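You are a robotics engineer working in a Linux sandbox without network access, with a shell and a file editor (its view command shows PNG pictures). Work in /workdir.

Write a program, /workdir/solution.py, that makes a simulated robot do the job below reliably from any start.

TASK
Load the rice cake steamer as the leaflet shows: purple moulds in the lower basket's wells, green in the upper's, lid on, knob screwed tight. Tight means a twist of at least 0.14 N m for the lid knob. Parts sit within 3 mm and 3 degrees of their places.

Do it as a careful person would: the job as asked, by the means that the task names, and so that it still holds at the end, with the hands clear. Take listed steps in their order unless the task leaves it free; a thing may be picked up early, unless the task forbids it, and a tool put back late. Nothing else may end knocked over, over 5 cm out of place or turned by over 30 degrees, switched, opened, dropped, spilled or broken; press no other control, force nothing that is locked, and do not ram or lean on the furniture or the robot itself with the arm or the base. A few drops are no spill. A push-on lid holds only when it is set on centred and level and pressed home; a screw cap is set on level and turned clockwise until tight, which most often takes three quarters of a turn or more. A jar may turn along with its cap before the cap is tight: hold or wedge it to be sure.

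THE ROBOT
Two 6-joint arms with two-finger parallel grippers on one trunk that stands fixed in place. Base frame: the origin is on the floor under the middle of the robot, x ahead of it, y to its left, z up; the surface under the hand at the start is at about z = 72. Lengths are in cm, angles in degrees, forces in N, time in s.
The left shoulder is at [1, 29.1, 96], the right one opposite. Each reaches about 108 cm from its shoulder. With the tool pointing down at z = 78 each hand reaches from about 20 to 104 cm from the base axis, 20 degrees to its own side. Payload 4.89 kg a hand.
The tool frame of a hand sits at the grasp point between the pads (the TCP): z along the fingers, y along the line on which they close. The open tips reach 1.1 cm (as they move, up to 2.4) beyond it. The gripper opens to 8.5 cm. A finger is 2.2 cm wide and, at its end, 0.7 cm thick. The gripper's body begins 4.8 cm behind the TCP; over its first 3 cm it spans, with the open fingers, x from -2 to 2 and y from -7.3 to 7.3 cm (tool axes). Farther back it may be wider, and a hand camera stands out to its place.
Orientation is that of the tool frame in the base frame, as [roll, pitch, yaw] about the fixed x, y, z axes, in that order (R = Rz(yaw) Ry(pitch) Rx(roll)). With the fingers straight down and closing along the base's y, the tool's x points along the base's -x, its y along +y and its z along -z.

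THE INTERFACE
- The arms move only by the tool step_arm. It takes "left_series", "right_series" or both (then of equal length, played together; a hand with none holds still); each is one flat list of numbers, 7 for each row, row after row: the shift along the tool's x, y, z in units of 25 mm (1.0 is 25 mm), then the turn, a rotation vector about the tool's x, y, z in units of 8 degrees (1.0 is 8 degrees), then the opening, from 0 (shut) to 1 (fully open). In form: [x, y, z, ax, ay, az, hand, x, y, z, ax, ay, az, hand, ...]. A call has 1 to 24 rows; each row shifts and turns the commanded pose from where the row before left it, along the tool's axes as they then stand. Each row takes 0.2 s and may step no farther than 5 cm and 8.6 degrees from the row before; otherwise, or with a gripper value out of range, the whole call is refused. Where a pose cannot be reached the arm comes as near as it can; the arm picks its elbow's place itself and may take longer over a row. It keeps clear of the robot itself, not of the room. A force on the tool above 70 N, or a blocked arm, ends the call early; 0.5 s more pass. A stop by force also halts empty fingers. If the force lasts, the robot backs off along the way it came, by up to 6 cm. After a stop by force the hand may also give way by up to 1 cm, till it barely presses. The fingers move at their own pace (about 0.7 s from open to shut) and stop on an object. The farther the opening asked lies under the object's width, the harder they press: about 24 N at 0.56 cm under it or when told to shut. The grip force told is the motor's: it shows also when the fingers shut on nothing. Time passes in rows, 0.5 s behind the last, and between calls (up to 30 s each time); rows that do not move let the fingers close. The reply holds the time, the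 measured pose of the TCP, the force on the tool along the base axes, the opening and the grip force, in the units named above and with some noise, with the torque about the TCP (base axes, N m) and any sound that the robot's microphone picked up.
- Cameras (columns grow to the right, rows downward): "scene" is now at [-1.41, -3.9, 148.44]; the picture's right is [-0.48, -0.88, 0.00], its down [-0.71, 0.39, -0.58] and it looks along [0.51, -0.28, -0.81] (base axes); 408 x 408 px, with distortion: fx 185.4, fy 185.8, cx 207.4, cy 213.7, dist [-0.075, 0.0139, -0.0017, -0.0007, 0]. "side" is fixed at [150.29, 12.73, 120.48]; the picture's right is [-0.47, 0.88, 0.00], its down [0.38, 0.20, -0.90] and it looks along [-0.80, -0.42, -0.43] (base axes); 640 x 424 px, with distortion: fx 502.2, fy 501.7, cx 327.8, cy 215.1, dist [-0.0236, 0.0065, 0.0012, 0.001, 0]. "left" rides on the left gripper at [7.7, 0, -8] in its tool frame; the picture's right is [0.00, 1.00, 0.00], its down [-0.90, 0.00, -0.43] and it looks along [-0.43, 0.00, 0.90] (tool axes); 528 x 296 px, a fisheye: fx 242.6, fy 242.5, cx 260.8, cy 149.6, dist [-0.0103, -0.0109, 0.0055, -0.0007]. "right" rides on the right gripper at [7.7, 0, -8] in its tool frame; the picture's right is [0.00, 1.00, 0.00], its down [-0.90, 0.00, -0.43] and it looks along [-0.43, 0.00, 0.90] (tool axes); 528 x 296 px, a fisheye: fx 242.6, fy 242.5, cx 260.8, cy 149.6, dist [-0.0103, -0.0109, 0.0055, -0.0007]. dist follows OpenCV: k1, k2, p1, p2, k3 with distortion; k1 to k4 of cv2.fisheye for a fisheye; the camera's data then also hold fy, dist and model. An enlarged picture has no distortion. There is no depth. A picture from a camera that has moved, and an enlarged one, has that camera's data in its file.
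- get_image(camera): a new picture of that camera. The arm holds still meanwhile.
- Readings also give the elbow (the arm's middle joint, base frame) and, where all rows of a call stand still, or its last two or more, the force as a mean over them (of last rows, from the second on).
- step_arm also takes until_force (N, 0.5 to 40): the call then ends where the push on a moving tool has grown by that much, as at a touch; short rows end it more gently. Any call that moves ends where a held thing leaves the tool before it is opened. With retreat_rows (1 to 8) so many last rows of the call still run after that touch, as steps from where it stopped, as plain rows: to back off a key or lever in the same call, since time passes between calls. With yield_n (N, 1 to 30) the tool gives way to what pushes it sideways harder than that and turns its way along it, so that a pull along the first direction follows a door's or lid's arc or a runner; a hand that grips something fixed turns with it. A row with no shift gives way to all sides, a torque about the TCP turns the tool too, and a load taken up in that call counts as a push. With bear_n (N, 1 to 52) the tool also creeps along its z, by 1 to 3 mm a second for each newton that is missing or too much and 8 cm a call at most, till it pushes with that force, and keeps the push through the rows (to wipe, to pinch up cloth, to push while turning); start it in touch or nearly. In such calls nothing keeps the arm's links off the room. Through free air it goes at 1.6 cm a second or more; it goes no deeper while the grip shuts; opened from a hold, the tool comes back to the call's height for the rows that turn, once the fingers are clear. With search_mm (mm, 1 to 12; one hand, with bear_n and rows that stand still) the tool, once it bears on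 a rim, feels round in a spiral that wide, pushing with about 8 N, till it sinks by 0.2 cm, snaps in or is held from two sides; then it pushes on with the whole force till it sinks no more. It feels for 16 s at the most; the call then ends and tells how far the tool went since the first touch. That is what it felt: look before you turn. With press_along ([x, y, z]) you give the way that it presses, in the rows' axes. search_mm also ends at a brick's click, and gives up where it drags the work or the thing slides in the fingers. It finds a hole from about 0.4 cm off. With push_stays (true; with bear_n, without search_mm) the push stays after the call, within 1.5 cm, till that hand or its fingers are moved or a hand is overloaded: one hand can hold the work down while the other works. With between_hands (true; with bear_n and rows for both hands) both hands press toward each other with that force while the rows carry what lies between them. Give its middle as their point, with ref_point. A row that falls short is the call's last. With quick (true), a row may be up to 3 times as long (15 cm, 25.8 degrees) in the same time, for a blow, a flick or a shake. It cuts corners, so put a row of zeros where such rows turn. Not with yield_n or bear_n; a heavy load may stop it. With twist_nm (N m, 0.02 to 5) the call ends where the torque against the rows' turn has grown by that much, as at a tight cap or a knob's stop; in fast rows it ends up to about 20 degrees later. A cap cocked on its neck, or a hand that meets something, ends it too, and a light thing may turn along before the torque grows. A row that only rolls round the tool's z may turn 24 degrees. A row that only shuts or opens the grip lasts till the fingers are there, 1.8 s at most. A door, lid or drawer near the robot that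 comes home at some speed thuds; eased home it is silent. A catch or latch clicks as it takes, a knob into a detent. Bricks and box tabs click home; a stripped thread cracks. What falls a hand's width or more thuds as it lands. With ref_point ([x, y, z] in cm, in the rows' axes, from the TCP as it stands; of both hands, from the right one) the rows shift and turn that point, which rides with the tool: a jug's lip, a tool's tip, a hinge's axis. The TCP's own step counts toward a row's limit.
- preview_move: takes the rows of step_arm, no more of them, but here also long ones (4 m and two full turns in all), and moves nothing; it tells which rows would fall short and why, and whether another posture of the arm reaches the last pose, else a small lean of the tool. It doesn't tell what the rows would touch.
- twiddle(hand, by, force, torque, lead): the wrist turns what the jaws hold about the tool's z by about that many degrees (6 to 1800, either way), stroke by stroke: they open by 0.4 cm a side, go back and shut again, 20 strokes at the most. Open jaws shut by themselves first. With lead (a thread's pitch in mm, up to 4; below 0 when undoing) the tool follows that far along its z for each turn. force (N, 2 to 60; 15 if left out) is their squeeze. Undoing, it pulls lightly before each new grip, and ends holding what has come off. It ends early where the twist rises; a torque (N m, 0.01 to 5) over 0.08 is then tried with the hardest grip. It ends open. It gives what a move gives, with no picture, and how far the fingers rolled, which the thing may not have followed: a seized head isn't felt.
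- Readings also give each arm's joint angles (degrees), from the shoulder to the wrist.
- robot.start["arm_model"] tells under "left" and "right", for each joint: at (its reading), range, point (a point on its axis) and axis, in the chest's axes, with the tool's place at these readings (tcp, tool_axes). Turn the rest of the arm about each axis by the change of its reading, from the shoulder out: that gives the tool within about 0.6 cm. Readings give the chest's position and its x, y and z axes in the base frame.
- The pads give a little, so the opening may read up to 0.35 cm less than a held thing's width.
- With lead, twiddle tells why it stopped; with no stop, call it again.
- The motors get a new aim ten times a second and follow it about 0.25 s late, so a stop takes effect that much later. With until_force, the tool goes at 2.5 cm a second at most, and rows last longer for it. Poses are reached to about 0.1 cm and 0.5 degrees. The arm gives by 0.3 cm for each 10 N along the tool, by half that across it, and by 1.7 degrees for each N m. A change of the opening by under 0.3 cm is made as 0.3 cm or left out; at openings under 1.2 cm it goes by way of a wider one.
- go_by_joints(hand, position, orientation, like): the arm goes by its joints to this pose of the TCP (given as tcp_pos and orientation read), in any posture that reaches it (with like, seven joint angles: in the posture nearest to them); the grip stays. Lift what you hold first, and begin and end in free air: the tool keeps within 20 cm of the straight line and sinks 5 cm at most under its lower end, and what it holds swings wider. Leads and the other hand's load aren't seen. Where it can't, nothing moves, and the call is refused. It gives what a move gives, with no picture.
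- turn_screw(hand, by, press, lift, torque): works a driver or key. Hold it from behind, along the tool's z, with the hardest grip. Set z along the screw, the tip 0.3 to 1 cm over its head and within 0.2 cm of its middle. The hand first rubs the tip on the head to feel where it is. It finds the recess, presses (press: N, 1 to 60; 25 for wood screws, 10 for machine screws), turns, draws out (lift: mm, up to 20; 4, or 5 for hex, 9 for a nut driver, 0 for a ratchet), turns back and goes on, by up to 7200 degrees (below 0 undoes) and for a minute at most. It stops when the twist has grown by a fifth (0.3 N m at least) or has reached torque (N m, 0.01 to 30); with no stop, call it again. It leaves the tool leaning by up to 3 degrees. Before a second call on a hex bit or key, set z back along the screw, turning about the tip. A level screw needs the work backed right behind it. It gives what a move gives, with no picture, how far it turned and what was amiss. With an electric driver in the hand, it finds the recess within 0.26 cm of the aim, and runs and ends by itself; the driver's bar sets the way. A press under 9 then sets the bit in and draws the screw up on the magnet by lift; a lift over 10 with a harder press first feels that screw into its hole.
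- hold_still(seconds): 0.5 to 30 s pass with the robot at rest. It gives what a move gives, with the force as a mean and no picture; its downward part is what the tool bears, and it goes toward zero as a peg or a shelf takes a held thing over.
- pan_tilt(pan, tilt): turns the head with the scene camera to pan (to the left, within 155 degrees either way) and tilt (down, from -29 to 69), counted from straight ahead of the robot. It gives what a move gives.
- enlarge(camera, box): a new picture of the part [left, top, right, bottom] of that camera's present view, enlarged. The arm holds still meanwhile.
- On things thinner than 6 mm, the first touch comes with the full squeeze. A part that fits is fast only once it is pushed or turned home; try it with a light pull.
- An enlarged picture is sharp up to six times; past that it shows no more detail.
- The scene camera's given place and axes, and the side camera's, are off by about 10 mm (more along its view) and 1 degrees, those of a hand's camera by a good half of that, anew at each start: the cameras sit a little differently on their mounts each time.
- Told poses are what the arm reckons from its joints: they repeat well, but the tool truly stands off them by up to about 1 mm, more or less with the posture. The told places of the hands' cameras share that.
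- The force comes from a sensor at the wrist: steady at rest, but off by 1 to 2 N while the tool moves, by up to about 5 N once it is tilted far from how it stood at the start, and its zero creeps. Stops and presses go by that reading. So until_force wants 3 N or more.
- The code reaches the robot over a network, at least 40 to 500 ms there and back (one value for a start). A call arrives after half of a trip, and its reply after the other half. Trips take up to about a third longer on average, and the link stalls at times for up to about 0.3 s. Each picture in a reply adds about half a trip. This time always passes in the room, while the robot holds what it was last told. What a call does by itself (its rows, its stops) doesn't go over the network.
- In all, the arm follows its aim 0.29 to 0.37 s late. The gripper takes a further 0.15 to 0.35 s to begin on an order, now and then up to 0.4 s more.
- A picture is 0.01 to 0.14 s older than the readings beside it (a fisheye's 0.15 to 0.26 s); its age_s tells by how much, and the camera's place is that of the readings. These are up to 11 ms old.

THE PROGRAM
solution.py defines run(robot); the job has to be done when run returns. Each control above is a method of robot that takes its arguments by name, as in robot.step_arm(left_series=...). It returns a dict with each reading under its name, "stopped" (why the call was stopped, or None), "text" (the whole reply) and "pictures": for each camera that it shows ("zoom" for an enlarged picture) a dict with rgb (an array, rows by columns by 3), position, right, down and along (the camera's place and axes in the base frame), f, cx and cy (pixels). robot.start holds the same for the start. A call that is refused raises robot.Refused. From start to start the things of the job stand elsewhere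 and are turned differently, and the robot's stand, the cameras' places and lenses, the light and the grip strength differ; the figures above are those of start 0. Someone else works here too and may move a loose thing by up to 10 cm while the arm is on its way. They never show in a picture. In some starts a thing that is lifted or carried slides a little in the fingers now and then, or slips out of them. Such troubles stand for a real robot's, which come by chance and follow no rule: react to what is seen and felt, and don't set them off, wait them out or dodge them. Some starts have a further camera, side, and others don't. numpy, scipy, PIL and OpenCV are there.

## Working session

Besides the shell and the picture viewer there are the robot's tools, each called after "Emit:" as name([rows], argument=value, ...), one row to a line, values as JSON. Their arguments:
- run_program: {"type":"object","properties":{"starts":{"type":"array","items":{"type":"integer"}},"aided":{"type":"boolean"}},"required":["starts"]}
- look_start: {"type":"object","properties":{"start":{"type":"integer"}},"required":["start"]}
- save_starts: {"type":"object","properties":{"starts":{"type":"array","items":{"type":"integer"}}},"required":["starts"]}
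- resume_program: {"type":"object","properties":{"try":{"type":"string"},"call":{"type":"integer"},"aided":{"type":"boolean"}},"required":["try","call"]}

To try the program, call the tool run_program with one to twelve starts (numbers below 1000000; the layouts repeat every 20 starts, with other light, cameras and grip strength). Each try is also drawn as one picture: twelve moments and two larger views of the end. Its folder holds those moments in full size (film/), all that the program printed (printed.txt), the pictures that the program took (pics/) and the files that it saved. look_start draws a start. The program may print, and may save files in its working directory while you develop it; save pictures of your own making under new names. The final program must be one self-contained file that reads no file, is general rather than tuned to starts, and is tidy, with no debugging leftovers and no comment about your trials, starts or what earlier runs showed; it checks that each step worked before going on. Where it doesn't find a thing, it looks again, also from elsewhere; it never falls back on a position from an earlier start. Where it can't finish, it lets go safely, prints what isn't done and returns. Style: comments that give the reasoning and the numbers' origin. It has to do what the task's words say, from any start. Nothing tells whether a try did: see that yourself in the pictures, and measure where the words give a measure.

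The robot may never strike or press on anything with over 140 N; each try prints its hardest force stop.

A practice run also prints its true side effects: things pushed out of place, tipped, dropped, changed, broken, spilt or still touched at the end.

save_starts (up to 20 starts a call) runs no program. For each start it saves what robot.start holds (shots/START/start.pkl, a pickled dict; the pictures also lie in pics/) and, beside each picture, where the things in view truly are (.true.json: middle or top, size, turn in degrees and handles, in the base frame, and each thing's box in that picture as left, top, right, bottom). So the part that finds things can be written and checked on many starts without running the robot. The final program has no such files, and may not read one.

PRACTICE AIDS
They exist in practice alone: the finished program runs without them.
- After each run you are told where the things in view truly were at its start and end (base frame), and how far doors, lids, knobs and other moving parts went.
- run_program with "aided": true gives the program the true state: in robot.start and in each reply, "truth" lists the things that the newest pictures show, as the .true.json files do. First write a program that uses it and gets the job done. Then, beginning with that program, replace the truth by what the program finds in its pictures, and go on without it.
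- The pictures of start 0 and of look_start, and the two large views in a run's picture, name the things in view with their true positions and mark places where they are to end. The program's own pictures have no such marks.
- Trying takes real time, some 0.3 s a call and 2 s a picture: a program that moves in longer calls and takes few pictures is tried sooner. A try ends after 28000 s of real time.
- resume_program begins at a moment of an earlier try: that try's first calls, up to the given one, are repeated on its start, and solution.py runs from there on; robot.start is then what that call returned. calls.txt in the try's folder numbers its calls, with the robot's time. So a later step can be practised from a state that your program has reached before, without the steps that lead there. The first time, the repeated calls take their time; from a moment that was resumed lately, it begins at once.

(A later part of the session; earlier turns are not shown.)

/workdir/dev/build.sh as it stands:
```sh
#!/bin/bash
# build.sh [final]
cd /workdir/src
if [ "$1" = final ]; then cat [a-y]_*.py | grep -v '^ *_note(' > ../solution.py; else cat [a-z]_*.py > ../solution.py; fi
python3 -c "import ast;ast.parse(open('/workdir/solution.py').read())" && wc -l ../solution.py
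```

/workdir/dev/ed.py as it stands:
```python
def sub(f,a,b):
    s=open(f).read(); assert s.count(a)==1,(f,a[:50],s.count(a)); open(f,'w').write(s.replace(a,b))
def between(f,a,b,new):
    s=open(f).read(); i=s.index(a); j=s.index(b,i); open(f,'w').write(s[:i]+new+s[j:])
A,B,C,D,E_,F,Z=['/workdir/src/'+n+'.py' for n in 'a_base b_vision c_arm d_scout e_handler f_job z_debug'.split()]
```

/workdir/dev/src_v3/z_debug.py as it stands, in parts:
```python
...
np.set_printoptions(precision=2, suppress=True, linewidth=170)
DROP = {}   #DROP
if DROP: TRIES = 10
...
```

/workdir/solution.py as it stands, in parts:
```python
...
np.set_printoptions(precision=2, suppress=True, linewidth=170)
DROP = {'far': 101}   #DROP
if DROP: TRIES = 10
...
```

```bash
cd /workdir && for d in runs/061_*; do echo == $d; grep "drawn\|tracked lid\|STOP\|short\|PRINT\|picked lid" $d/notes.txt | grep -v "torque grew\|knob is\|steamer is" | cut -c1-130; done
```

```text
== runs/061_start14
[131 t255] drawn [103.68 -19.87  71.98] [100.21 -20.48  81.61]
[131 t255] PRINT Trying again: there was no room to grip the lid.
[143 t271] tracked lid [103.68 -19.87  73.93] -> [(array([104.34, -19.72,  73.93]), '')] 8
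[151 t288] picked lid [104.47 -19.72  71.98]  [-2.35  0.    5.14] 23.9 0.57
[167 t315] tracked lid [ 96.8  -22.07  73.94] -> [(array([ 96.82, -22.07,  73.93]), '')] 8
[276 t504] picked lid [ 96.85 -22.12  71.98]  [-1.5 -0.   5.4] 8.0 0.57
== runs/061_start18
[95 t204] PRINT Trying again: the fingers missed the purple mould.
[147 t304] drawn [103.09 -14.68  72.04] [ 99.63 -15.69  81.62]
[147 t304] PRINT Trying again: there was no room to grip the lid.
[159 t329] tracked lid [103.09 -14.68  73.99] -> [(array([104.01, -14.46,  73.99]), '')] 8
[165 t348] drawn [101.12 -15.27  72.04] [ 97.81 -16.37  81.75]
[165 t348] PRINT Trying again: there was no room to grip the lid.
[177 t369] tracked lid [101.12 -15.27  73.99] -> [(array([101.53, -15.17,  73.99]), '')] 8
[185 t389] picked lid [101.6  -15.21  72.04]  [-2.11  0.    5.21] 20.0 0.56
[201 t418] tracked lid [ 95.7  -17.36  73.99] -> [(array([ 95.69, -17.44,  73.99]), '')] 8
[310 t634] picked lid [ 95.73 -17.46  72.04]  [-1.56 -0.    5.32] 8.1 0.56
== runs/061_start244
[131 t255] drawn [104.02 -20.47  72.07] [100.51 -21.26  81.83]
[131 t255] PRINT Trying again: there was no room to grip the lid.
[143 t275] tracked lid [104.02 -20.47  74.02] -> [(array([104.85, -20.33,  74.02]), '')] 8
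[150 t298] drawn [101.92 -20.97  72.07] [ 98.7  -21.5   81.79]
[150 t298] PRINT Trying again: there was no room to grip the lid.
[162 t318] tracked lid [101.92 -20.97  74.02] -> [(array([102.17, -20.87,  74.02]), '')] 8
[169 t332] picked lid [102.18 -20.93  72.07]  [-2.08 -0.    5.26] 20.0 0.57
[185 t358] tracked lid [ 96.44 -21.4   74.03] -> [(array([ 96.44, -21.4 ,  74.02]), '')] 8
[294 t549] picked lid [ 96.45 -21.44  72.07]  [-1.49 -0.    5.41] 7.9 0.57
== runs/061_start3
[131 t262] drawn [105.22 -18.48  71.99] [101.49 -19.45  81.62]
[131 t262] PRINT Trying again: there was no room to grip the lid.
[143 t279] tracked lid [105.22 -18.48  73.94] -> [(array([106.16, -18.31,  73.94]), '')] 8
[150 t301] drawn [103.24 -19.    71.99] [ 99.8  -19.76  81.61]
[150 t301] PRINT Trying again: there was no room to grip the lid.
[162 t317] tracked lid [103.24 -19.    73.94] -> [(array([103.68, -18.96,  73.94]), '')] 8
[170 t335] picked lid [103.74 -18.93  71.99]  [-2.28  0.    5.14] 24.0 0.56
[186 t362] tracked lid [ 96.02 -19.2   73.92] -> [(array([ 95.96, -19.23,  73.94]), '')] 8
[295 t559] picked lid [ 95.97 -19.25  71.99]  [-1.52 -0.    5.32] 8.1 0.56
```

```bash
cd /workdir && python3 - <<'E'
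import sys
sys.path.insert(0,'dev')
from ed import *
sub(Z,"DROP = {'far': 101}   #DROP","DROP = {}   #DROP")
E
dev/build.sh final; python3 dev/lint.py | grep -v "unused methods \[\]"; awk 'length>100' solution.py; grep -n "FARTHEST" solution.py; diff dev/final_v3.py solution.py
```

```text
2109 ../solution.py
unused top ['run']
unread attrs set()
undefined set()
789:FARTHEST = 108.0                            # from there, with the hand leaning outward
1445:            if (outside < (3 if kind in LARGE else 15) and span(middle - ARM_BASE) < FARTHEST
893a894,898
>     def downward(self):
>         """Straight down in the tool's axes, for pressing with a hand that leans."""
>         return [float(value) for value in -UP @ self.aim.R]
> 
>     @property
953,954c958,959
<     def ease_off(self, opening):
<         """Open the fingers after a push. That leaves the commanded pose up to 6 mm under the tool,
---
>     def ease_off(self, opening, rise=0.6):
>         """Open the fingers after a push. One of 8 N leaves the commanded pose 6 mm under the tool,
957c962
<         self.play([self.aim.raised(0.6)] * 2)
---
>         self.play([self.aim.raised(rise)] * 2)
1532a1538
> SLIDE = 3.0         # a far lid is drawn this far at a time, or the low wrist would near the stack
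1610a1617,1639
>     def draw_nearer(self, lid):
>         """Slide a lid whose stud is out of reach, with the shut fingers pressed on its dome."""
>         arm, room = self.arm, self.room
>         inward = heading(bearing(ARM_BASE - lid.pose.p))
>         # The hand comes down as on a lid that lay 3.7 cm nearer; the dome is 0.5 cm lower there.
>         # Beyond 4.5 cm it is so steep that the pads would skid before the lid moved.
>         spot = Part('lid', lid.pose.raised(3.7, inward).raised(-0.5))
>         room.loose.remove(lid)
>         grip = self.choose_grip(spot, spot.pose.raised(SLIDE, inward))
>         room.loose.append(lid)
>         if grip is None:
>             return
>         arm.opening = 0.0
>         self.travel((spot.pose * grip).raised(4.0))
>         touch = arm.feel((spot.pose * grip).raised(-0.5), 0.25)
>         if touch is not None and touch < 1.2:       # else the lid is not where it was seen
>             # The push builds up in rows that stand still. At 20 N the lid's weight hardly counts.
>             rows = [arm.aim] * 8 + between(arm.aim, arm.aim.raised(SLIDE, inward), 0.2)
>             arm.play(rows, bear_n=20, press_along=arm.downward)
>             arm.ease_off(0.0, 2.0)
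>             lid.pose = lid.pose.raised(SLIDE, inward)
>         self.check(self.back_off(4.0))
> 
1618c1647,1649
<                 self.give_up_on(part, f'there is no room to grip the {part}')
---
>                 if part.kind == 'lid' and room.stands(part):
>                     self.draw_nearer(part)
>                 self.give_up_on(part, f'there was no room to grip the {part}')
1813a1845
> EASY_REACH = 93.0       # from the arm's base; at 103 the forearm only just clears the full stack
1842,1847c1874,1876
<         """Bring the lid nearer if the forearm could not get down to it over the full stack."""
<         room, lid = self.room, self.find('lid')
<         room.stack.append(Part('basket', self.cover_seat().raised(1.0)))
<         grip = self.choose_grip(lid)
<         room.stack.pop()
<         if grip is None:
---
>         """Bring a far lid nearer while the stack is still low enough to reach over."""
>         lid = self.find('lid')
>         if span(lid.pose.p - ARM_BASE) > EASY_REACH + 2:
1849,1850c1878
<             # Within 97 cm of the arm's base the lid needs so little lean that the wrist stays high.
<             self.set_down(lid.pose.p, reach=(45, 97))
---
>             self.set_down(lid.pose.p, reach=(45, EASY_REACH))
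2007,2008c2035
<         down = [float(value) for value in -UP @ arm.aim.R]
<         arm.play(poses, bear_n=8, twist_nm=0.1, press_along=down)
---
>         arm.play(poses, bear_n=8, twist_nm=0.1, press_along=arm.downward)
```

```bash
cd /workdir && sed -n 1425,1475p solution.py; grep -n "def update_room" -A28 solution.py
```

```text
                    view.hide(part.pose(piece), 0.3)
        wedge = [(x, y, z) for x in (-LEAFLET_WIDTH / 2, LEAFLET_WIDTH / 2)
                 for y, z in ((0, 0), (-LEAFLET_DEPTH, 0), (-LEAFLET_SETBACK, LEAFLET_HEIGHT))]
        view.hide(room.leaflet(wedge), 1.0)
        if kind == 'knob' and top.kind == 'lid':
            view.clear_lid(top)
        found = []
        for outline in find_patches(view, kind, view.camera.p[2] - room.table - 5):
            # It is on the table, unless the line of sight goes into the top of the stack first.
            pixel = (outline.min(axis=0) + outline.max(axis=0)) / 2
            floor, level = top.pose.raised(HEIGHT[top.kind] - NESTING), 0.7 * HEIGHT[kind]
            if span(view.trace_back(pixel, floor, NESTING)) > PAN_RADIUS:
                floor = Pose(room.table * UP)
            elif kind in COLOURS:
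                floor = top.pose.raised(FLOOR)
                if span(view.trace_back(pixel, floor, level)) > PAN_RADIUS - 1:
                    continue        # a mirror image in the basket's wall
            middle = floor(view.trace_back(pixel, floor, level)) - 0.2 * HEIGHT[kind] * UP
            # Farther out it is something beside the table. Only small parts roll far.
            outside = -cv2.pointPolygonTest(room.ground, tuple(map(float, middle[:2])), True)
            if (outside < (3 if kind in LARGE else 15) and span(middle - ARM_BASE) < FARTHEST
                    and fits_size(view, outline, kind, middle)):
                found.append((middle, outline))
        return found

    def nearest_stray(self, view, kind, point, within):
        found = [stray for stray in self.strays(view, kind) if span(stray[0] - point) < within]
        return min(found, key=lambda stray: span(stray[0] - point), default=(None, None))

    def lying_on_stack(self, view, lost):
        """The pose of a basket or lid that has fallen flat onto the stack, else None."""
        seat = self.cover_seat().raised(NESTING / 2)       # between seated and lying on the rim
        if lost.kind not in LARGE or span(lost.pose.p - seat.p) > PAN_RADIUS:
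            return None
        if lost.kind == 'basket':
            guess = upright(np.r_[lost.pose.p[:2], seat.p[2]], lost.pose.yaw)
            pose, holes, _ = fit_holes(view, guess, LOOSE)
            found = len(holes) > 60
        else:
            # The basket's rim is a circle of steel too, so many short fits beat one long one.
            fits = [fit_edges([view], 'lid', seat * Pose(offset), ANY_HEIGHT, 0.6)
                    for offset in square_grid(6.0, 1.0).reshape(-1, 3)]
            pose, support = max(fits, key=lambda fit: fit[1])
            off_centre = span(pose.p - seat.p) > 1
            found = support > 0.6 and (off_centre or not self.refit(view, self.top()))
        return pose if found and abs(pose.p[2] - seat.p[2]) < 1.5 else None

    def measure_stray(self, kind, middle):
        """A part's pose, however it lies, from its outlines seen from several sides; or None."""
        table, large = self.room.table, kind in LARGE
        sightings, views = [], []
1237:    def update_room(self, view):
1238-        """Strike out loose parts where a view shows bare table, and enter the ones it shows."""
1239-        room = self.room
1240-        for part in list(room.loose):
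1241-            # Only its top is sure to show in its own colour, and only from well above.
1242-            top = part.pose(0.8 * HEIGHT[part.kind] * UP)
1243-            if room.stands(part) and angle_between(view.camera.p - top, UP) < 50:
1244-                shown = view.sample('is thing', square_grid(0.5 * RADIUS[part.kind], 0.3) + top)
1245-                if np.isfinite(shown).mean() > 0.8 and np.nanmean(shown) < 0.4:
1246-                    room.loose.remove(part)
1247-        for part in room.stack:
1248-            view.hide(part.points)
1249-        for part in detect(view, room.table):
1250-            if self.plausible(part):
1251-                room.note(part)
1252-
1253-    def plausible(self, part):
1254-        """Not a print on the leaflet, a second pot, or a handle taken for the knob."""
1255-        room = self.room
1256-        if room.leaflet is not None:
1257-            x, y, _ = room.leaflet.inverse()(part.pose.p)
1258-            if y < -LEAFLET_DEPTH or (y < 0 and abs(x) < LEAFLET_WIDTH / 2):
1259-                return False
1260-        pans = [other for other in room.loose + room.stack if other.kind in PANS]
1261-        handles = [pan.pose((x, 0, 0)) for pan in pans for x in (-9.4, 9.4)]
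1262-        if part.kind == 'knob' and any(span(handle - part.pose.p) < 2.6 for handle in handles):
1263-            return False
1264-        return not any(part.kind == 'pot' or span(other.pose.p - part.pose.p) < PAN_RADIUS
1265-                       for other in room.stack)
```

```bash
cd /workdir && python3 - <<'E'
import sys
sys.path.insert(0,'dev')
from ed import *
sub(C,"FARTHEST = 108.0                            # from there, with the hand leaning outward","FARTHEST = 111.0                            # to a lid whose near side a leaning hand can touch")
E
dev/build.sh final; python3 dev/lint.py | grep -v "unused methods \[\]"; awk 'length>100' solution.py; sed -n 783,792p solution.py; grep -c "_note\|DROP\b" solution.py; cp solution.py dev/final_v4.py
```

```text
2109 ../solution.py
unused top ['run']
unread attrs set()
undefined set()
# The arm. Its measures come from robot.start["arm_model"].

ARM_BASE = np.array([6.0, -42.0, 96.0])     # on the first axis, at the shoulder's height
UPPER_ARM, FOREARM, SIDE_OFFSET, WRIST, HAND_LENGTH = 42.5, 39.2, 13.4, 10.0, 24.2
SHOULDER_RADIUS = 8.5                       # the robot keeps the hand this far from the housing
HUB = ARM_BASE + (55.0, 22.0, 0.0)          # the middle of its reach; detours bend toward it
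FARTHEST = 111.0                            # to a lid whose near side a leaning hand can touch
FULL_OPENING = 8.5
FINGERTIP = 2.4                             # the nearly shut fingers reach this far past the TCP

4
```

Emit:
run_program(starts=[700,701,702,703,704,705,706,707,708,709])

```text
start 700: the program ran to its end; ended at 639 s after 331 calls; force stops 0; side effects: none; picture: runs/062_start700/film.png
truly, at the start (base frame, cm): steamer pot middle [72.0, -32.7, 74.7], turned -180.0 degrees; steamer basket middle [96.0, -35.2, 74.4], turned 146.0 degrees; purple cake mould middle [84.6, -13.7, 73.4], turned 46.0 degrees; purple cake mould middle [92.3, -18.3, 73.4], turned 155.0 degrees; purple cake mould middle [61.3, -17.7, 73.4], turned -158.0 degrees; purple cake mould middle [70.8, -12.0, 73.4], turned -73.0 degrees; purple cake mould middle [54.3, -18.4, 73.4], turned -86.0 degrees; steamer basket middle [47.6, -35.7, 74.4], turned -145.0 degrees; green cake mould middle [53.9, -12.3, 73.4], turned -174.0 degrees; green cake mould middle [74.6, -20.5, 73.4], turned 90.0 degrees; green cake mould middle [29.7, -17.2, 73.4], turned 1.0 degrees; green cake mould middle [35.8, -14.7, 73.4], turned 57.0 degrees; green cake mould middle [45.4, -12.4, 73.4], turned -64.0 degrees; steamer lid middle [107.1, -18.5, 73.9], turned 176.0 degrees; lid knob middle [43.6, -53.0, 73.4], turned 131.0 degrees; steamer leaflet middle [73.2, -54.2, 85.3], turned 180.0 degrees
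truly, at the end (base frame, cm): steamer pot middle [72.1, -32.7, 74.7], turned 180.0 degrees; steamer basket middle [72.0, -32.6, 79.1], turned -180.0 degrees; purple cake mould middle [76.4, -34.1, 78.5], turned -74.0 degrees; purple cake mould middle [72.0, -37.2, 78.5], turned 134.0 degrees; purple cake mould middle [69.3, -28.9, 78.5], turned -88.0 degrees; purple cake mould middle [74.8, -28.9, 78.5], turned -15.0 degrees; purple cake mould middle [67.7, -34.1, 78.5], turned 164.0 degrees; steamer basket middle [72.1, -32.6, 83.2], turned 180.0 degrees; green cake mould middle [76.5, -34.1, 82.6], turned -74.0 degrees; green cake mould middle [72.1, -37.3, 82.6], turned 80.0 degrees; green cake mould middle [67.7, -34.0, 82.6], turned 51.0 degrees; green cake mould middle [69.3, -28.8, 82.6], turned -53.0 degrees; green cake mould middle [74.8, -28.8, 82.6], turned -4.0 degrees; steamer lid middle [72.1, -32.6, 86.8], turned -179.0 degrees; lid knob middle [72.1, -32.6, 89.1], turned 30.0 degrees; steamer leaflet middle [73.2, -54.2, 85.3], turned 180.0 degrees
The knob is tight at 0.22 N m.
The steamer is loaded and closed.

start 701: the program ran to its end; ended at 670 s after 355 calls; force stops 0; side effects: none; picture: runs/062_start701/film.png
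truly, at the start (base frame, cm): steamer pot middle [72.0, -32.7, 74.7], turned -180.0 degrees; steamer basket middle [95.5, -35.7, 74.4], turned 140.0 degrees; purple cake mould middle [62.0, -12.8, 73.4], turned 79.0 degrees; purple cake mould middle [78.5, -13.0, 73.4], turned -64.0 degrees; purple cake mould middle [94.4, -12.8, 73.4], turned -48.0 degrees; purple cake mould middle [68.3, -18.7, 73.4], turned -180.0 degrees; purple cake mould middle [55.5, -13.1, 73.4], turned -83.0 degrees; steamer basket middle [48.4, -32.8, 74.4], turned -149.0 degrees; green cake mould middle [29.9, -16.9, 73.4], turned 10.0 degrees; green cake mould middle [78.0, -19.3, 73.4], turned 97.0 degrees; green cake mould middle [30.3, -38.1, 73.4], turned -104.0 degrees; green cake mould middle [46.3, -11.9, 73.4], turned -9.0 degrees; green cake mould middle [30.1, -31.0, 73.4], turned -36.0 degrees; steamer lid middle [109.2, -20.0, 73.9], turned -179.0 degrees; lid knob middle [37.3, -15.2, 73.4], turned -79.0 degrees; steamer leaflet middle [72.0, -53.8, 85.3], turned -180.0 degrees
truly, at the end (base frame, cm): steamer pot middle [72.0, -32.7, 74.7], turned 180.0 degrees; steamer basket middle [72.1, -32.6, 79.1], turned 180.0 degrees; purple cake mould middle [69.4, -28.9, 78.5], turned 170.0 degrees; purple cake mould middle [76.5, -34.1, 78.5], turned 177.0 degrees; purple cake mould middle [72.1, -37.2, 78.5], turned -109.0 degrees; purple cake mould middle [74.7, -28.9, 78.5], turned 94.0 degrees; purple cake mould middle [67.7, -34.0, 78.5], turned 146.0 degrees; steamer basket middle [72.1, -32.7, 83.2], turned 180.0 degrees; green cake mould middle [74.8, -28.9, 82.6], turned 70.0 degrees; green cake mould middle [71.9, -37.3, 82.6], turned 77.0 degrees; green cake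 mould middle [67.6, -34.1, 82.6], turned -75.0 degrees; green cake mould middle [76.5, -34.2, 82.6], turned 51.0 degrees; green cake mould middle [69.3, -29.0, 82.6], turned -137.0 degrees; steamer lid middle [72.1, -32.8, 86.8], turned 174.0 degrees; lid knob middle [72.1, -32.8, 89.1], turned 60.0 degrees; steamer leaflet middle [72.0, -53.8, 85.3], turned -180.0 degrees
Trying again: the knob slipped from the fingers.
The knob is tight at 0.22 N m.
The steamer is loaded and closed.

start 702: the program ran to its end; ended at 719 s after 331 calls; force stops 0; side effects: none; picture: runs/062_start702/film.png
truly, at the start (base frame, cm): steamer pot middle [72.0, -32.7, 74.7], turned -180.0 degrees; steamer basket middle [96.6, -34.9, 74.4], turned 146.0 degrees; purple cake mould middle [78.3, -17.5, 73.4], turned 80.0 degrees; purple cake mould middle [84.6, -17.4, 73.4], turned 78.0 degrees; purple cake mould middle [96.2, -11.1, 73.4], turned -146.0 degrees; purple cake mould middle [70.5, -18.5, 73.4], turned -167.0 degrees; purple cake mould middle [86.1, -10.3, 73.4], turned -97.0 degrees; steamer basket middle [48.5, -35.9, 74.4], turned -142.0 degrees; green cake mould middle [53.5, -15.7, 73.4], turned 17.0 degrees; green cake mould middle [63.1, -11.9, 73.4], turned -48.0 degrees; green cake mould middle [34.1, -18.0, 73.4], turned -13.0 degrees; green cake mould middle [33.1, -54.5, 73.4], turned -32.0 degrees; green cake mould middle [70.4, -11.6, 73.4], turned -17.0 degrees; steamer lid middle [109.2, -17.6, 73.9], turned 178.0 degrees; lid knob middle [30.9, -25.0, 73.4], turned 139.0 degrees; steamer leaflet middle [72.0, -53.8, 85.3], turned -180.0 degrees
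truly, at the end (base frame, cm): steamer pot middle [72.0, -32.7, 74.7], turned 180.0 degrees; steamer basket middle [72.1, -32.7, 79.1], turned -180.0 degrees; purple cake mould middle [69.3, -28.9, 78.5], turned 19.0 degrees; purple cake mould middle [74.8, -28.9, 78.5], turned 139.0 degrees; purple cake mould middle [72.0, -37.3, 78.5], turned 164.0 degrees; purple cake mould middle [67.7, -34.1, 78.5], turned -98.0 degrees; purple cake mould middle [76.5, -34.2, 78.5], turned 133.0 degrees; steamer basket middle [72.1, -32.8, 83.2], turned 180.0 degrees; green cake mould middle [74.8, -28.9, 82.6], turned 87.0 degrees; green cake mould middle [76.5, -34.2, 82.6], turned 12.0 degrees; green cake mould middle [69.3, -29.0, 82.6], turned 47.0 degrees; green cake mould middle [67.8, -34.1, 82.6], turned -72.0 degrees; green cake mould middle [72.1, -37.3, 82.6], turned -47.0 degrees; steamer lid middle [72.0, -32.8, 86.8], turned 172.0 degrees; lid knob middle [72.0, -32.8, 89.1], turned 35.0 degrees; steamer leaflet middle [72.0, -53.8, 85.3], turned -180.0 degrees
The knob is tight at 0.25 N m.
The steamer is loaded and closed.

start 703: the program ran to its end; ended at 692 s after 331 calls; force stops 0; side effects: none; picture: runs/062_start703/film.png
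truly, at the start (base frame, cm): steamer pot middle [72.0, -32.7, 74.7], turned -180.0 degrees; steamer basket middle [95.2, -35.9, 74.4], turned 142.0 degrees; purple cake mould middle [87.8, -12.6, 73.4], turned -118.0 degrees; purple cake mould middle [90.0, -18.9, 73.4], turned 180.0 degrees; purple cake mould middle [59.0, -11.8, 73.4], turned -173.0 degrees; purple cake mould middle [67.1, -11.7, 73.4], turned 172.0 degrees; purple cake mould middle [72.7, -19.3, 73.4], turned 172.0 degrees; steamer basket middle [47.7, -35.5, 74.4], turned -147.0 degrees; green cake mould middle [39.3, -13.9, 73.4], turned 130.0 degrees; green cake mould middle [55.1, -18.2, 73.4], turned -47.0 degrees; green cake mould middle [30.0, -22.8, 73.4], turned -15.0 degrees; green cake mould middle [30.7, -33.1, 73.4], turned 175.0 degrees; green cake mould middle [74.7, -11.4, 73.4], turned 165.0 degrees; steamer lid middle [108.7, -17.7, 73.9], turned 178.0 degrees; lid knob middle [45.8, -14.9, 73.4], turned -131.0 degrees; steamer leaflet middle [77.7, -54.7, 85.3], turned -180.0 degrees
truly, at the end (base frame, cm): steamer pot middle [72.0, -32.7, 74.7], turned 180.0 degrees; steamer basket middle [72.0, -32.6, 79.1], turned 180.0 degrees; purple cake mould middle [76.4, -34.1, 78.5], turned 122.0 degrees; purple cake mould middle [72.0, -37.2, 78.5], turned 159.0 degrees; purple cake mould middle [67.6, -34.1, 78.5], turned -123.0 degrees; purple cake mould middle [69.3, -28.8, 78.5], turned -118.0 degrees; purple cake mould middle [74.7, -28.9, 78.5], turned 133.0 degrees; steamer basket middle [72.0, -32.7, 83.2], turned 180.0 degrees; green cake mould middle [74.7, -28.9, 82.6], turned 19.0 degrees; green cake mould middle [76.4, -34.0, 82.6], turned -148.0 degrees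; green cake mould middle [69.3, -28.8, 82.6], turned 45.0 degrees; green cake mould middle [67.6, -34.1, 82.6], turned -165.0 degrees; green cake mould middle [72.0, -37.2, 82.6], turned 176.0 degrees; steamer lid middle [72.0, -32.7, 86.8], turned -178.0 degrees; lid knob middle [72.0, -32.7, 89.1], turned -157.0 degrees; steamer leaflet middle [77.7, -54.7, 85.3], turned -180.0 degrees
The knob is tight at 0.23 N m.
The steamer is loaded and closed.

start 704: the program ran to its end; ended at 661 s after 363 calls; force stops 0; side effects: none; picture: runs/062_start704/film.png
truly, at the start (base frame, cm): steamer pot middle [72.0, -32.7, 74.7], turned -180.0 degrees; steamer basket middle [96.5, -35.2, 74.4], turned 140.0 degrees; purple cake mould middle [72.6, -12.1, 73.4], turned -112.0 degrees; purple cake mould middle [93.3, -16.4, 73.4], turned 138.0 degrees; purple cake mould middle [75.7, -19.2, 73.4], turned -58.0 degrees; purple cake mould middle [84.5, -12.8, 73.4], turned -98.0 degrees; purple cake mould middle [55.5, -15.8, 73.4], turned -162.0 degrees; steamer basket middle [48.5, -35.9, 74.4], turned -142.0 degrees; green cake mould middle [30.9, -14.0, 73.4], turned 138.0 degrees; green cake mould middle [62.2, -12.6, 73.4], turned 119.0 degrees; green cake mould middle [43.5, -18.0, 73.4], turned 152.0 degrees; green cake mould middle [30.7, -32.2, 73.4], turned -80.0 degrees; green cake mould middle [39.2, -10.8, 73.4], turned 150.0 degrees; steamer lid middle [107.2, -19.7, 73.9], turned -180.0 degrees; lid knob middle [28.9, -23.8, 73.4], turned -107.0 degrees; steamer leaflet middle [72.0, -53.8, 85.3], turned -180.0 degrees
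truly, at the end (base frame, cm): steamer pot middle [72.0, -32.7, 74.7], turned 180.0 degrees; steamer basket middle [72.1, -32.6, 79.1], turned 180.0 degrees; purple cake mould middle [69.3, -28.9, 78.5], turned -25.0 degrees; purple cake mould middle [72.0, -37.2, 78.5], turned 118.0 degrees; purple cake mould middle [74.8, -29.0, 78.5], turned -99.0 degrees; purple cake mould middle [76.5, -34.1, 78.5], turned 141.0 degrees; purple cake mould middle [67.7, -34.1, 78.5], turned 67.0 degrees; steamer basket middle [72.1, -32.6, 83.2], turned 180.0 degrees; green cake mould middle [69.4, -28.9, 82.6], turned -146.0 degrees; green cake mould middle [72.1, -37.3, 82.6], turned 129.0 degrees; green cake mould middle [74.8, -29.0, 82.6], turned -149.0 degrees; green cake mould middle [67.8, -34.1, 82.6], turned -61.0 degrees; green cake mould middle [76.4, -34.0, 82.6], turned 44.0 degrees; steamer lid middle [72.2, -32.7, 86.8], turned 172.0 degrees; lid knob middle [72.2, -32.7, 89.1], turned -126.0 degrees; steamer leaflet middle [72.0, -53.8, 85.3], turned -180.0 degrees
Trying again: the fingers missed the purple mould.
Trying again: the lid is not where it was.
The knob is tight at 0.24 N m.
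The steamer is loaded and closed.

start 705: the program ran to its end; ended at 669 s after 349 calls; force stops 0; side effects: none; picture: runs/062_start705/film.png
truly, at the start (base frame, cm): steamer pot middle [72.0, -32.7, 74.7], turned -180.0 degrees; steamer basket middle [96.8, -35.6, 74.4], turned 142.0 degrees; purple cake mould middle [78.9, -18.2, 73.4], turned -84.0 degrees; purple cake mould middle [89.4, -13.5, 73.4], turned -162.0 degrees; purple cake mould middle [56.5, -12.5, 73.4], turned 155.0 degrees; purple cake mould middle [64.3, -17.7, 73.4], turned -121.0 degrees; purple cake mould middle [71.7, -12.0, 73.4], turned -63.0 degrees; steamer basket middle [48.5, -35.9, 74.4], turned -142.0 degrees; green cake mould middle [40.2, -17.2, 73.4], turned 98.0 degrees; green cake mould middle [40.1, -8.2, 73.4], turned -75.0 degrees; green cake mould middle [49.6, -11.3, 73.4], turned 1.0 degrees; green cake mould middle [31.2, -18.4, 73.4], turned -69.0 degrees; green cake mould middle [47.9, -17.3, 73.4], turned -160.0 degrees; steamer lid middle [107.3, -18.1, 73.9], turned 176.0 degrees; lid knob middle [31.3, -39.3, 73.4], turned -170.0 degrees; steamer leaflet middle [72.5, -54.4, 85.3], turned -180.0 degrees
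truly, at the end (base frame, cm): steamer pot middle [72.1, -32.7, 74.7], turned 180.0 degrees; steamer basket middle [72.2, -32.6, 79.1], turned 180.0 degrees; purple cake mould middle [76.5, -34.1, 78.5], turned 156.0 degrees; purple cake mould middle [72.1, -37.3, 78.5], turned 167.0 degrees; purple cake mould middle [67.7, -34.1, 78.5], turned 25.0 degrees; purple cake mould middle [69.4, -28.9, 78.5], turned -52.0 degrees; purple cake mould middle [74.9, -28.8, 78.5], turned -3.0 degrees; steamer basket middle [72.1, -32.7, 83.2], turned 180.0 degrees; green cake mould middle [69.4, -28.8, 82.6], turned 157.0 degrees; green cake mould middle [76.5, -34.1, 82.6], turned 4.0 degrees; green cake mould middle [72.1, -37.3, 82.6], turned 10.0 degrees; green cake mould middle [67.6, -34.0, 82.6], turned -49.0 degrees; green cake mould middle [74.8, -28.9, 82.6], turned 97.0 degrees; steamer lid middle [72.1, -32.6, 86.8], turned 177.0 degrees; lid knob middle [72.1, -32.6, 89.1], turned -73.0 degrees; steamer leaflet middle [72.5, -54.4, 85.3], turned -180.0 degrees
Trying again: the fingers missed the green mould.
The knob is tight at 0.25 N m.
The steamer is loaded and closed.

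start 706: the program ran to its end; ended at 690 s after 366 calls; force stops 0; side effects: none; picture: runs/062_start706/film.png
truly, at the start (base frame, cm): steamer pot middle [72.0, -32.7, 74.7], turned -180.0 degrees; steamer basket middle [95.2, -35.9, 74.4], turned 142.0 degrees; purple cake mould middle [74.0, -11.0, 73.4], turned -30.0 degrees; purple cake mould middle [88.6, -19.0, 73.4], turned -10.0 degrees; purple cake mould middle [80.7, -14.4, 73.4], turned 167.0 degrees; purple cake mould middle [95.2, -15.7, 73.4], turned -27.0 degrees; purple cake mould middle [64.7, -17.2, 73.4], turned -166.0 degrees; steamer basket middle [48.5, -35.9, 74.4], turned -142.0 degrees; green cake mould middle [37.0, -12.9, 73.4], turned 130.0 degrees; green cake mould middle [67.2, -9.9, 73.4], turned 55.0 degrees; green cake mould middle [28.7, -12.9, 73.4], turned -55.0 degrees; green cake mould middle [56.5, -18.0, 73.4], turned 146.0 degrees; green cake mould middle [71.2, -19.3, 73.4], turned 11.0 degrees; steamer lid middle [108.9, -18.6, 73.9], turned -176.0 degrees; lid knob middle [29.8, -27.6, 73.4], turned 126.0 degrees; steamer leaflet middle [72.5, -54.2, 85.3], turned 179.0 degrees
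truly, at the end (base frame, cm): steamer pot middle [72.0, -32.7, 74.7], turned 180.0 degrees; steamer basket middle [72.2, -32.7, 79.1], turned -180.0 degrees; purple cake mould middle [69.3, -29.0, 78.5], turned -119.0 degrees; purple cake mould middle [76.4, -34.1, 78.5], turned -133.0 degrees; purple cake mould middle [74.8, -28.9, 78.5], turned -123.0 degrees; purple cake mould middle [72.1, -37.3, 78.5], turned -77.0 degrees; purple cake mould middle [67.6, -34.1, 78.5], turned -116.0 degrees; steamer basket middle [72.1, -32.7, 83.2], turned -180.0 degrees; green cake mould middle [69.3, -28.9, 82.6], turned -170.0 degrees; green cake mould middle [72.1, -37.3, 82.6], turned 65.0 degrees; green cake mould middle [67.7, -34.1, 82.6], turned -122.0 degrees; green cake mould middle [74.7, -28.9, 82.6], turned 36.0 degrees; green cake mould middle [76.5, -34.1, 82.6], turned 91.0 degrees; steamer lid middle [72.0, -32.6, 86.8], turned -169.0 degrees; lid knob middle [72.0, -32.6, 89.1], turned 98.0 degrees; steamer leaflet middle [72.5, -54.2, 85.3], turned 179.0 degrees
Trying again: the fingers missed the green mould.
Trying again: the fingers missed the lid.
The knob is tight at 0.25 N m.
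The steamer is loaded and closed.

start 707: the program ran to its end; ended at 690 s after 359 calls; force stops 0; side effects: none; picture: runs/062_start707/film.png
truly, at the start (base frame, cm): steamer pot middle [72.0, -32.7, 74.7], turned -180.0 degrees; steamer basket middle [96.6, -35.6, 74.4], turned 148.0 degrees; purple cake mould middle [86.2, -18.1, 73.4], turned 166.0 degrees; purple cake mould middle [76.0, -11.1, 73.4], turned -61.0 degrees; purple cake mould middle [67.5, -13.6, 73.4], turned -123.0 degrees; purple cake mould middle [76.4, -19.9, 73.4], turned -121.0 degrees; purple cake mould middle [57.6, -15.9, 73.4], turned -132.0 degrees; steamer basket middle [48.5, -35.9, 74.4], turned -142.0 degrees; green cake mould middle [36.6, -10.4, 73.4], turned -49.0 degrees; green cake mould middle [30.5, -42.1, 73.4], turned -156.0 degrees; green cake mould middle [43.7, -14.2, 73.4], turned -117.0 degrees; green cake mould middle [29.1, -10.6, 73.4], turned -126.0 degrees; green cake mould middle [49.9, -13.0, 73.4], turned 177.0 degrees; steamer lid middle [105.6, -18.5, 73.9], turned -180.0 degrees; lid knob middle [29.9, -34.4, 73.4], turned 0.0 degrees; steamer leaflet middle [72.0, -53.8, 85.3], turned -180.0 degrees
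truly, at the end (base frame, cm): steamer pot middle [72.0, -32.7, 74.7], turned 180.0 degrees; steamer basket middle [72.1, -32.7, 79.1], turned -180.0 degrees; purple cake mould middle [72.2, -37.3, 78.5], turned 146.0 degrees; purple cake mould middle [76.6, -34.1, 78.5], turned -171.0 degrees; purple cake mould middle [69.4, -29.0, 78.5], turned -71.0 degrees; purple cake mould middle [74.8, -29.0, 78.5], turned -122.0 degrees; purple cake mould middle [67.7, -34.2, 78.5], turned 98.0 degrees; steamer basket middle [72.1, -32.7, 83.2], turned -180.0 degrees; green cake mould middle [74.8, -29.0, 82.6], turned 13.0 degrees; green cake mould middle [67.7, -34.2, 82.6], turned -147.0 degrees; green cake mould middle [76.5, -34.2, 82.6], turned -57.0 degrees; green cake mould middle [69.4, -28.9, 82.6], turned -76.0 degrees; green cake mould middle [72.0, -37.4, 82.6], turned 137.0 degrees; steamer lid middle [72.0, -32.8, 86.8], turned 165.0 degrees; lid knob middle [72.0, -32.8, 89.1], turned -87.0 degrees; steamer leaflet middle [72.0, -53.8, 85.3], turned -180.0 degrees
Trying again: the lid slipped from the fingers.
The knob is tight at 0.23 N m.
The steamer is loaded and closed.

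start 708: the program ran to its end; ended at 778 s after 331 calls; force stops 0; side effects: none; picture: runs/062_start708/film.png
truly, at the start (base frame, cm): steamer pot middle [72.0, -32.7, 74.7], turned -180.0 degrees; steamer basket middle [98.7, -34.3, 74.4], turned 135.0 degrees; purple cake mould middle [81.8, -14.7, 73.4], turned 81.0 degrees; purple cake mould middle [75.3, -11.1, 73.4], turned -10.0 degrees; purple cake mould middle [93.7, -14.9, 73.4], turned -21.0 degrees; purple cake mould middle [74.8, -18.5, 73.4], turned 72.0 degrees; purple cake mould middle [39.3, -10.5, 73.4], turned 12.0 degrees; steamer basket middle [46.3, -32.7, 74.4], turned -153.0 degrees; green cake mould middle [26.5, -17.9, 73.4], turned 111.0 degrees; green cake mould middle [67.7, -18.4, 73.4], turned 85.0 degrees; green cake mould middle [49.4, -12.5, 73.4], turned 111.0 degrees; green cake mould middle [26.5, -32.4, 73.4], turned -149.0 degrees; green cake mould middle [27.5, -10.4, 73.4], turned 156.0 degrees; steamer lid middle [107.2, -19.6, 73.9], turned -180.0 degrees; lid knob middle [29.2, -25.1, 73.4], turned 125.0 degrees; steamer leaflet middle [72.0, -53.8, 85.3], turned -180.0 degrees
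truly, at the end (base frame, cm): steamer pot middle [72.0, -32.7, 74.7], turned 180.0 degrees; steamer basket middle [72.0, -32.7, 79.1], turned -180.0 degrees; purple cake mould middle [76.4, -34.1, 78.5], turned -49.0 degrees; purple cake mould middle [74.7, -28.9, 78.5], turned 59.0 degrees; purple cake mould middle [72.1, -37.2, 78.5], turned -41.0 degrees; purple cake mould middle [69.3, -28.9, 78.5], turned 102.0 degrees; purple cake mould middle [67.7, -34.2, 78.5], turned 62.0 degrees; steamer basket middle [72.1, -32.7, 83.2], turned 180.0 degrees; green cake mould middle [69.4, -28.9, 82.6], turned 171.0 degrees; green cake mould middle [72.1, -37.3, 82.6], turned 24.0 degrees; green cake mould middle [76.5, -34.2, 82.6], turned 170.0 degrees; green cake mould middle [67.7, -34.2, 82.6], turned -120.0 degrees; green cake mould middle [74.9, -29.0, 82.6], turned 35.0 degrees; steamer lid middle [72.1, -32.7, 86.8], turned -178.0 degrees; lid knob middle [72.1, -32.7, 89.1], turned 18.0 degrees; steamer leaflet middle [72.0, -53.8, 85.3], turned -180.0 degrees
The knob is tight at 0.21 N m.
The steamer is loaded and closed.

start 709: the program ran to its end; ended at 659 s after 338 calls; force stops 0; side effects: none; picture: runs/062_start709/film.png
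truly, at the start (base frame, cm): steamer pot middle [72.0, -27.7, 74.7], turned -180.0 degrees; steamer basket middle [98.1, -30.5, 74.4], turned 140.0 degrees; purple cake mould middle [88.7, -12.9, 73.4], turned 74.0 degrees; purple cake mould middle [72.5, -11.2, 73.4], turned 82.0 degrees; purple cake mould middle [55.0, -12.9, 73.4], turned 16.0 degrees; purple cake mould middle [78.8, -10.0, 73.4], turned 94.0 degrees; purple cake mould middle [62.3, -14.2, 73.4], turned 174.0 degrees; steamer basket middle [48.5, -30.9, 74.4], turned -142.0 degrees; green cake mould middle [35.0, -9.9, 73.4], turned -18.0 degrees; green cake mould middle [42.2, -12.9, 73.4], turned 45.0 degrees; green cake mould middle [65.6, -7.3, 73.4], turned 29.0 degrees; green cake mould middle [28.3, -8.3, 73.4], turned -25.0 degrees; green cake mould middle [57.2, -6.3, 73.4], turned 168.0 degrees; steamer lid middle [107.6, -13.3, 73.9], turned -176.0 degrees; lid knob middle [31.0, -34.0, 73.4], turned -133.0 degrees; steamer leaflet middle [72.0, -48.8, 85.3], turned -180.0 degrees
truly, at the end (base frame, cm): steamer pot middle [72.0, -27.7, 74.7], turned 180.0 degrees; steamer basket middle [72.0, -27.7, 79.1], turned -180.0 degrees; purple cake mould middle [72.0, -32.2, 78.5], turned 54.0 degrees; purple cake mould middle [74.7, -23.9, 78.5], turned -28.0 degrees; purple cake mould middle [67.6, -29.1, 78.5], turned -104.0 degrees; purple cake mould middle [76.4, -29.0, 78.5], turned 124.0 degrees; purple cake mould middle [69.3, -23.9, 78.5], turned -116.0 degrees; steamer basket middle [71.9, -27.7, 83.2], turned -180.0 degrees; green cake mould middle [69.2, -23.8, 82.6], turned 12.0 degrees; green cake mould middle [74.7, -23.8, 82.6], turned -65.0 degrees; green cake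 mould middle [72.0, -32.3, 82.6], turned -1.0 degrees; green cake mould middle [67.7, -29.0, 82.6], turned 15.0 degrees; green cake mould middle [76.4, -29.1, 82.6], turned 47.0 degrees; steamer lid middle [72.0, -27.6, 86.8], turned -81.0 degrees; lid knob middle [72.0, -27.6, 89.1], turned 8.0 degrees; steamer leaflet middle [72.0, -48.8, 85.3], turned -180.0 degrees
Trying again: there is no place to set the lid down.
The knob is tight at 0.23 N m.
The steamer is loaded and closed.
```

```bash
cd /workdir; cmp solution.py dev/final_v4.py && echo same; wc -l solution.py; ls; ls -d */ | head -30; grep -n "no place to set" -r src
```

```text
same
2109 solution.py
dev
lay.png
m.png
m2.png
pics
runs
shots
solution.py
src
src_v1
src_v2_backup
src_v3_backup
start0
tools_lay.py
dev/
pics/
runs/
shots/
src/
src_v1/
src_v2_backup/
src_v3_backup/
start0/
src/e_handler.py:291:        raise Trouble(f'there is no place to set the {held} down')
```

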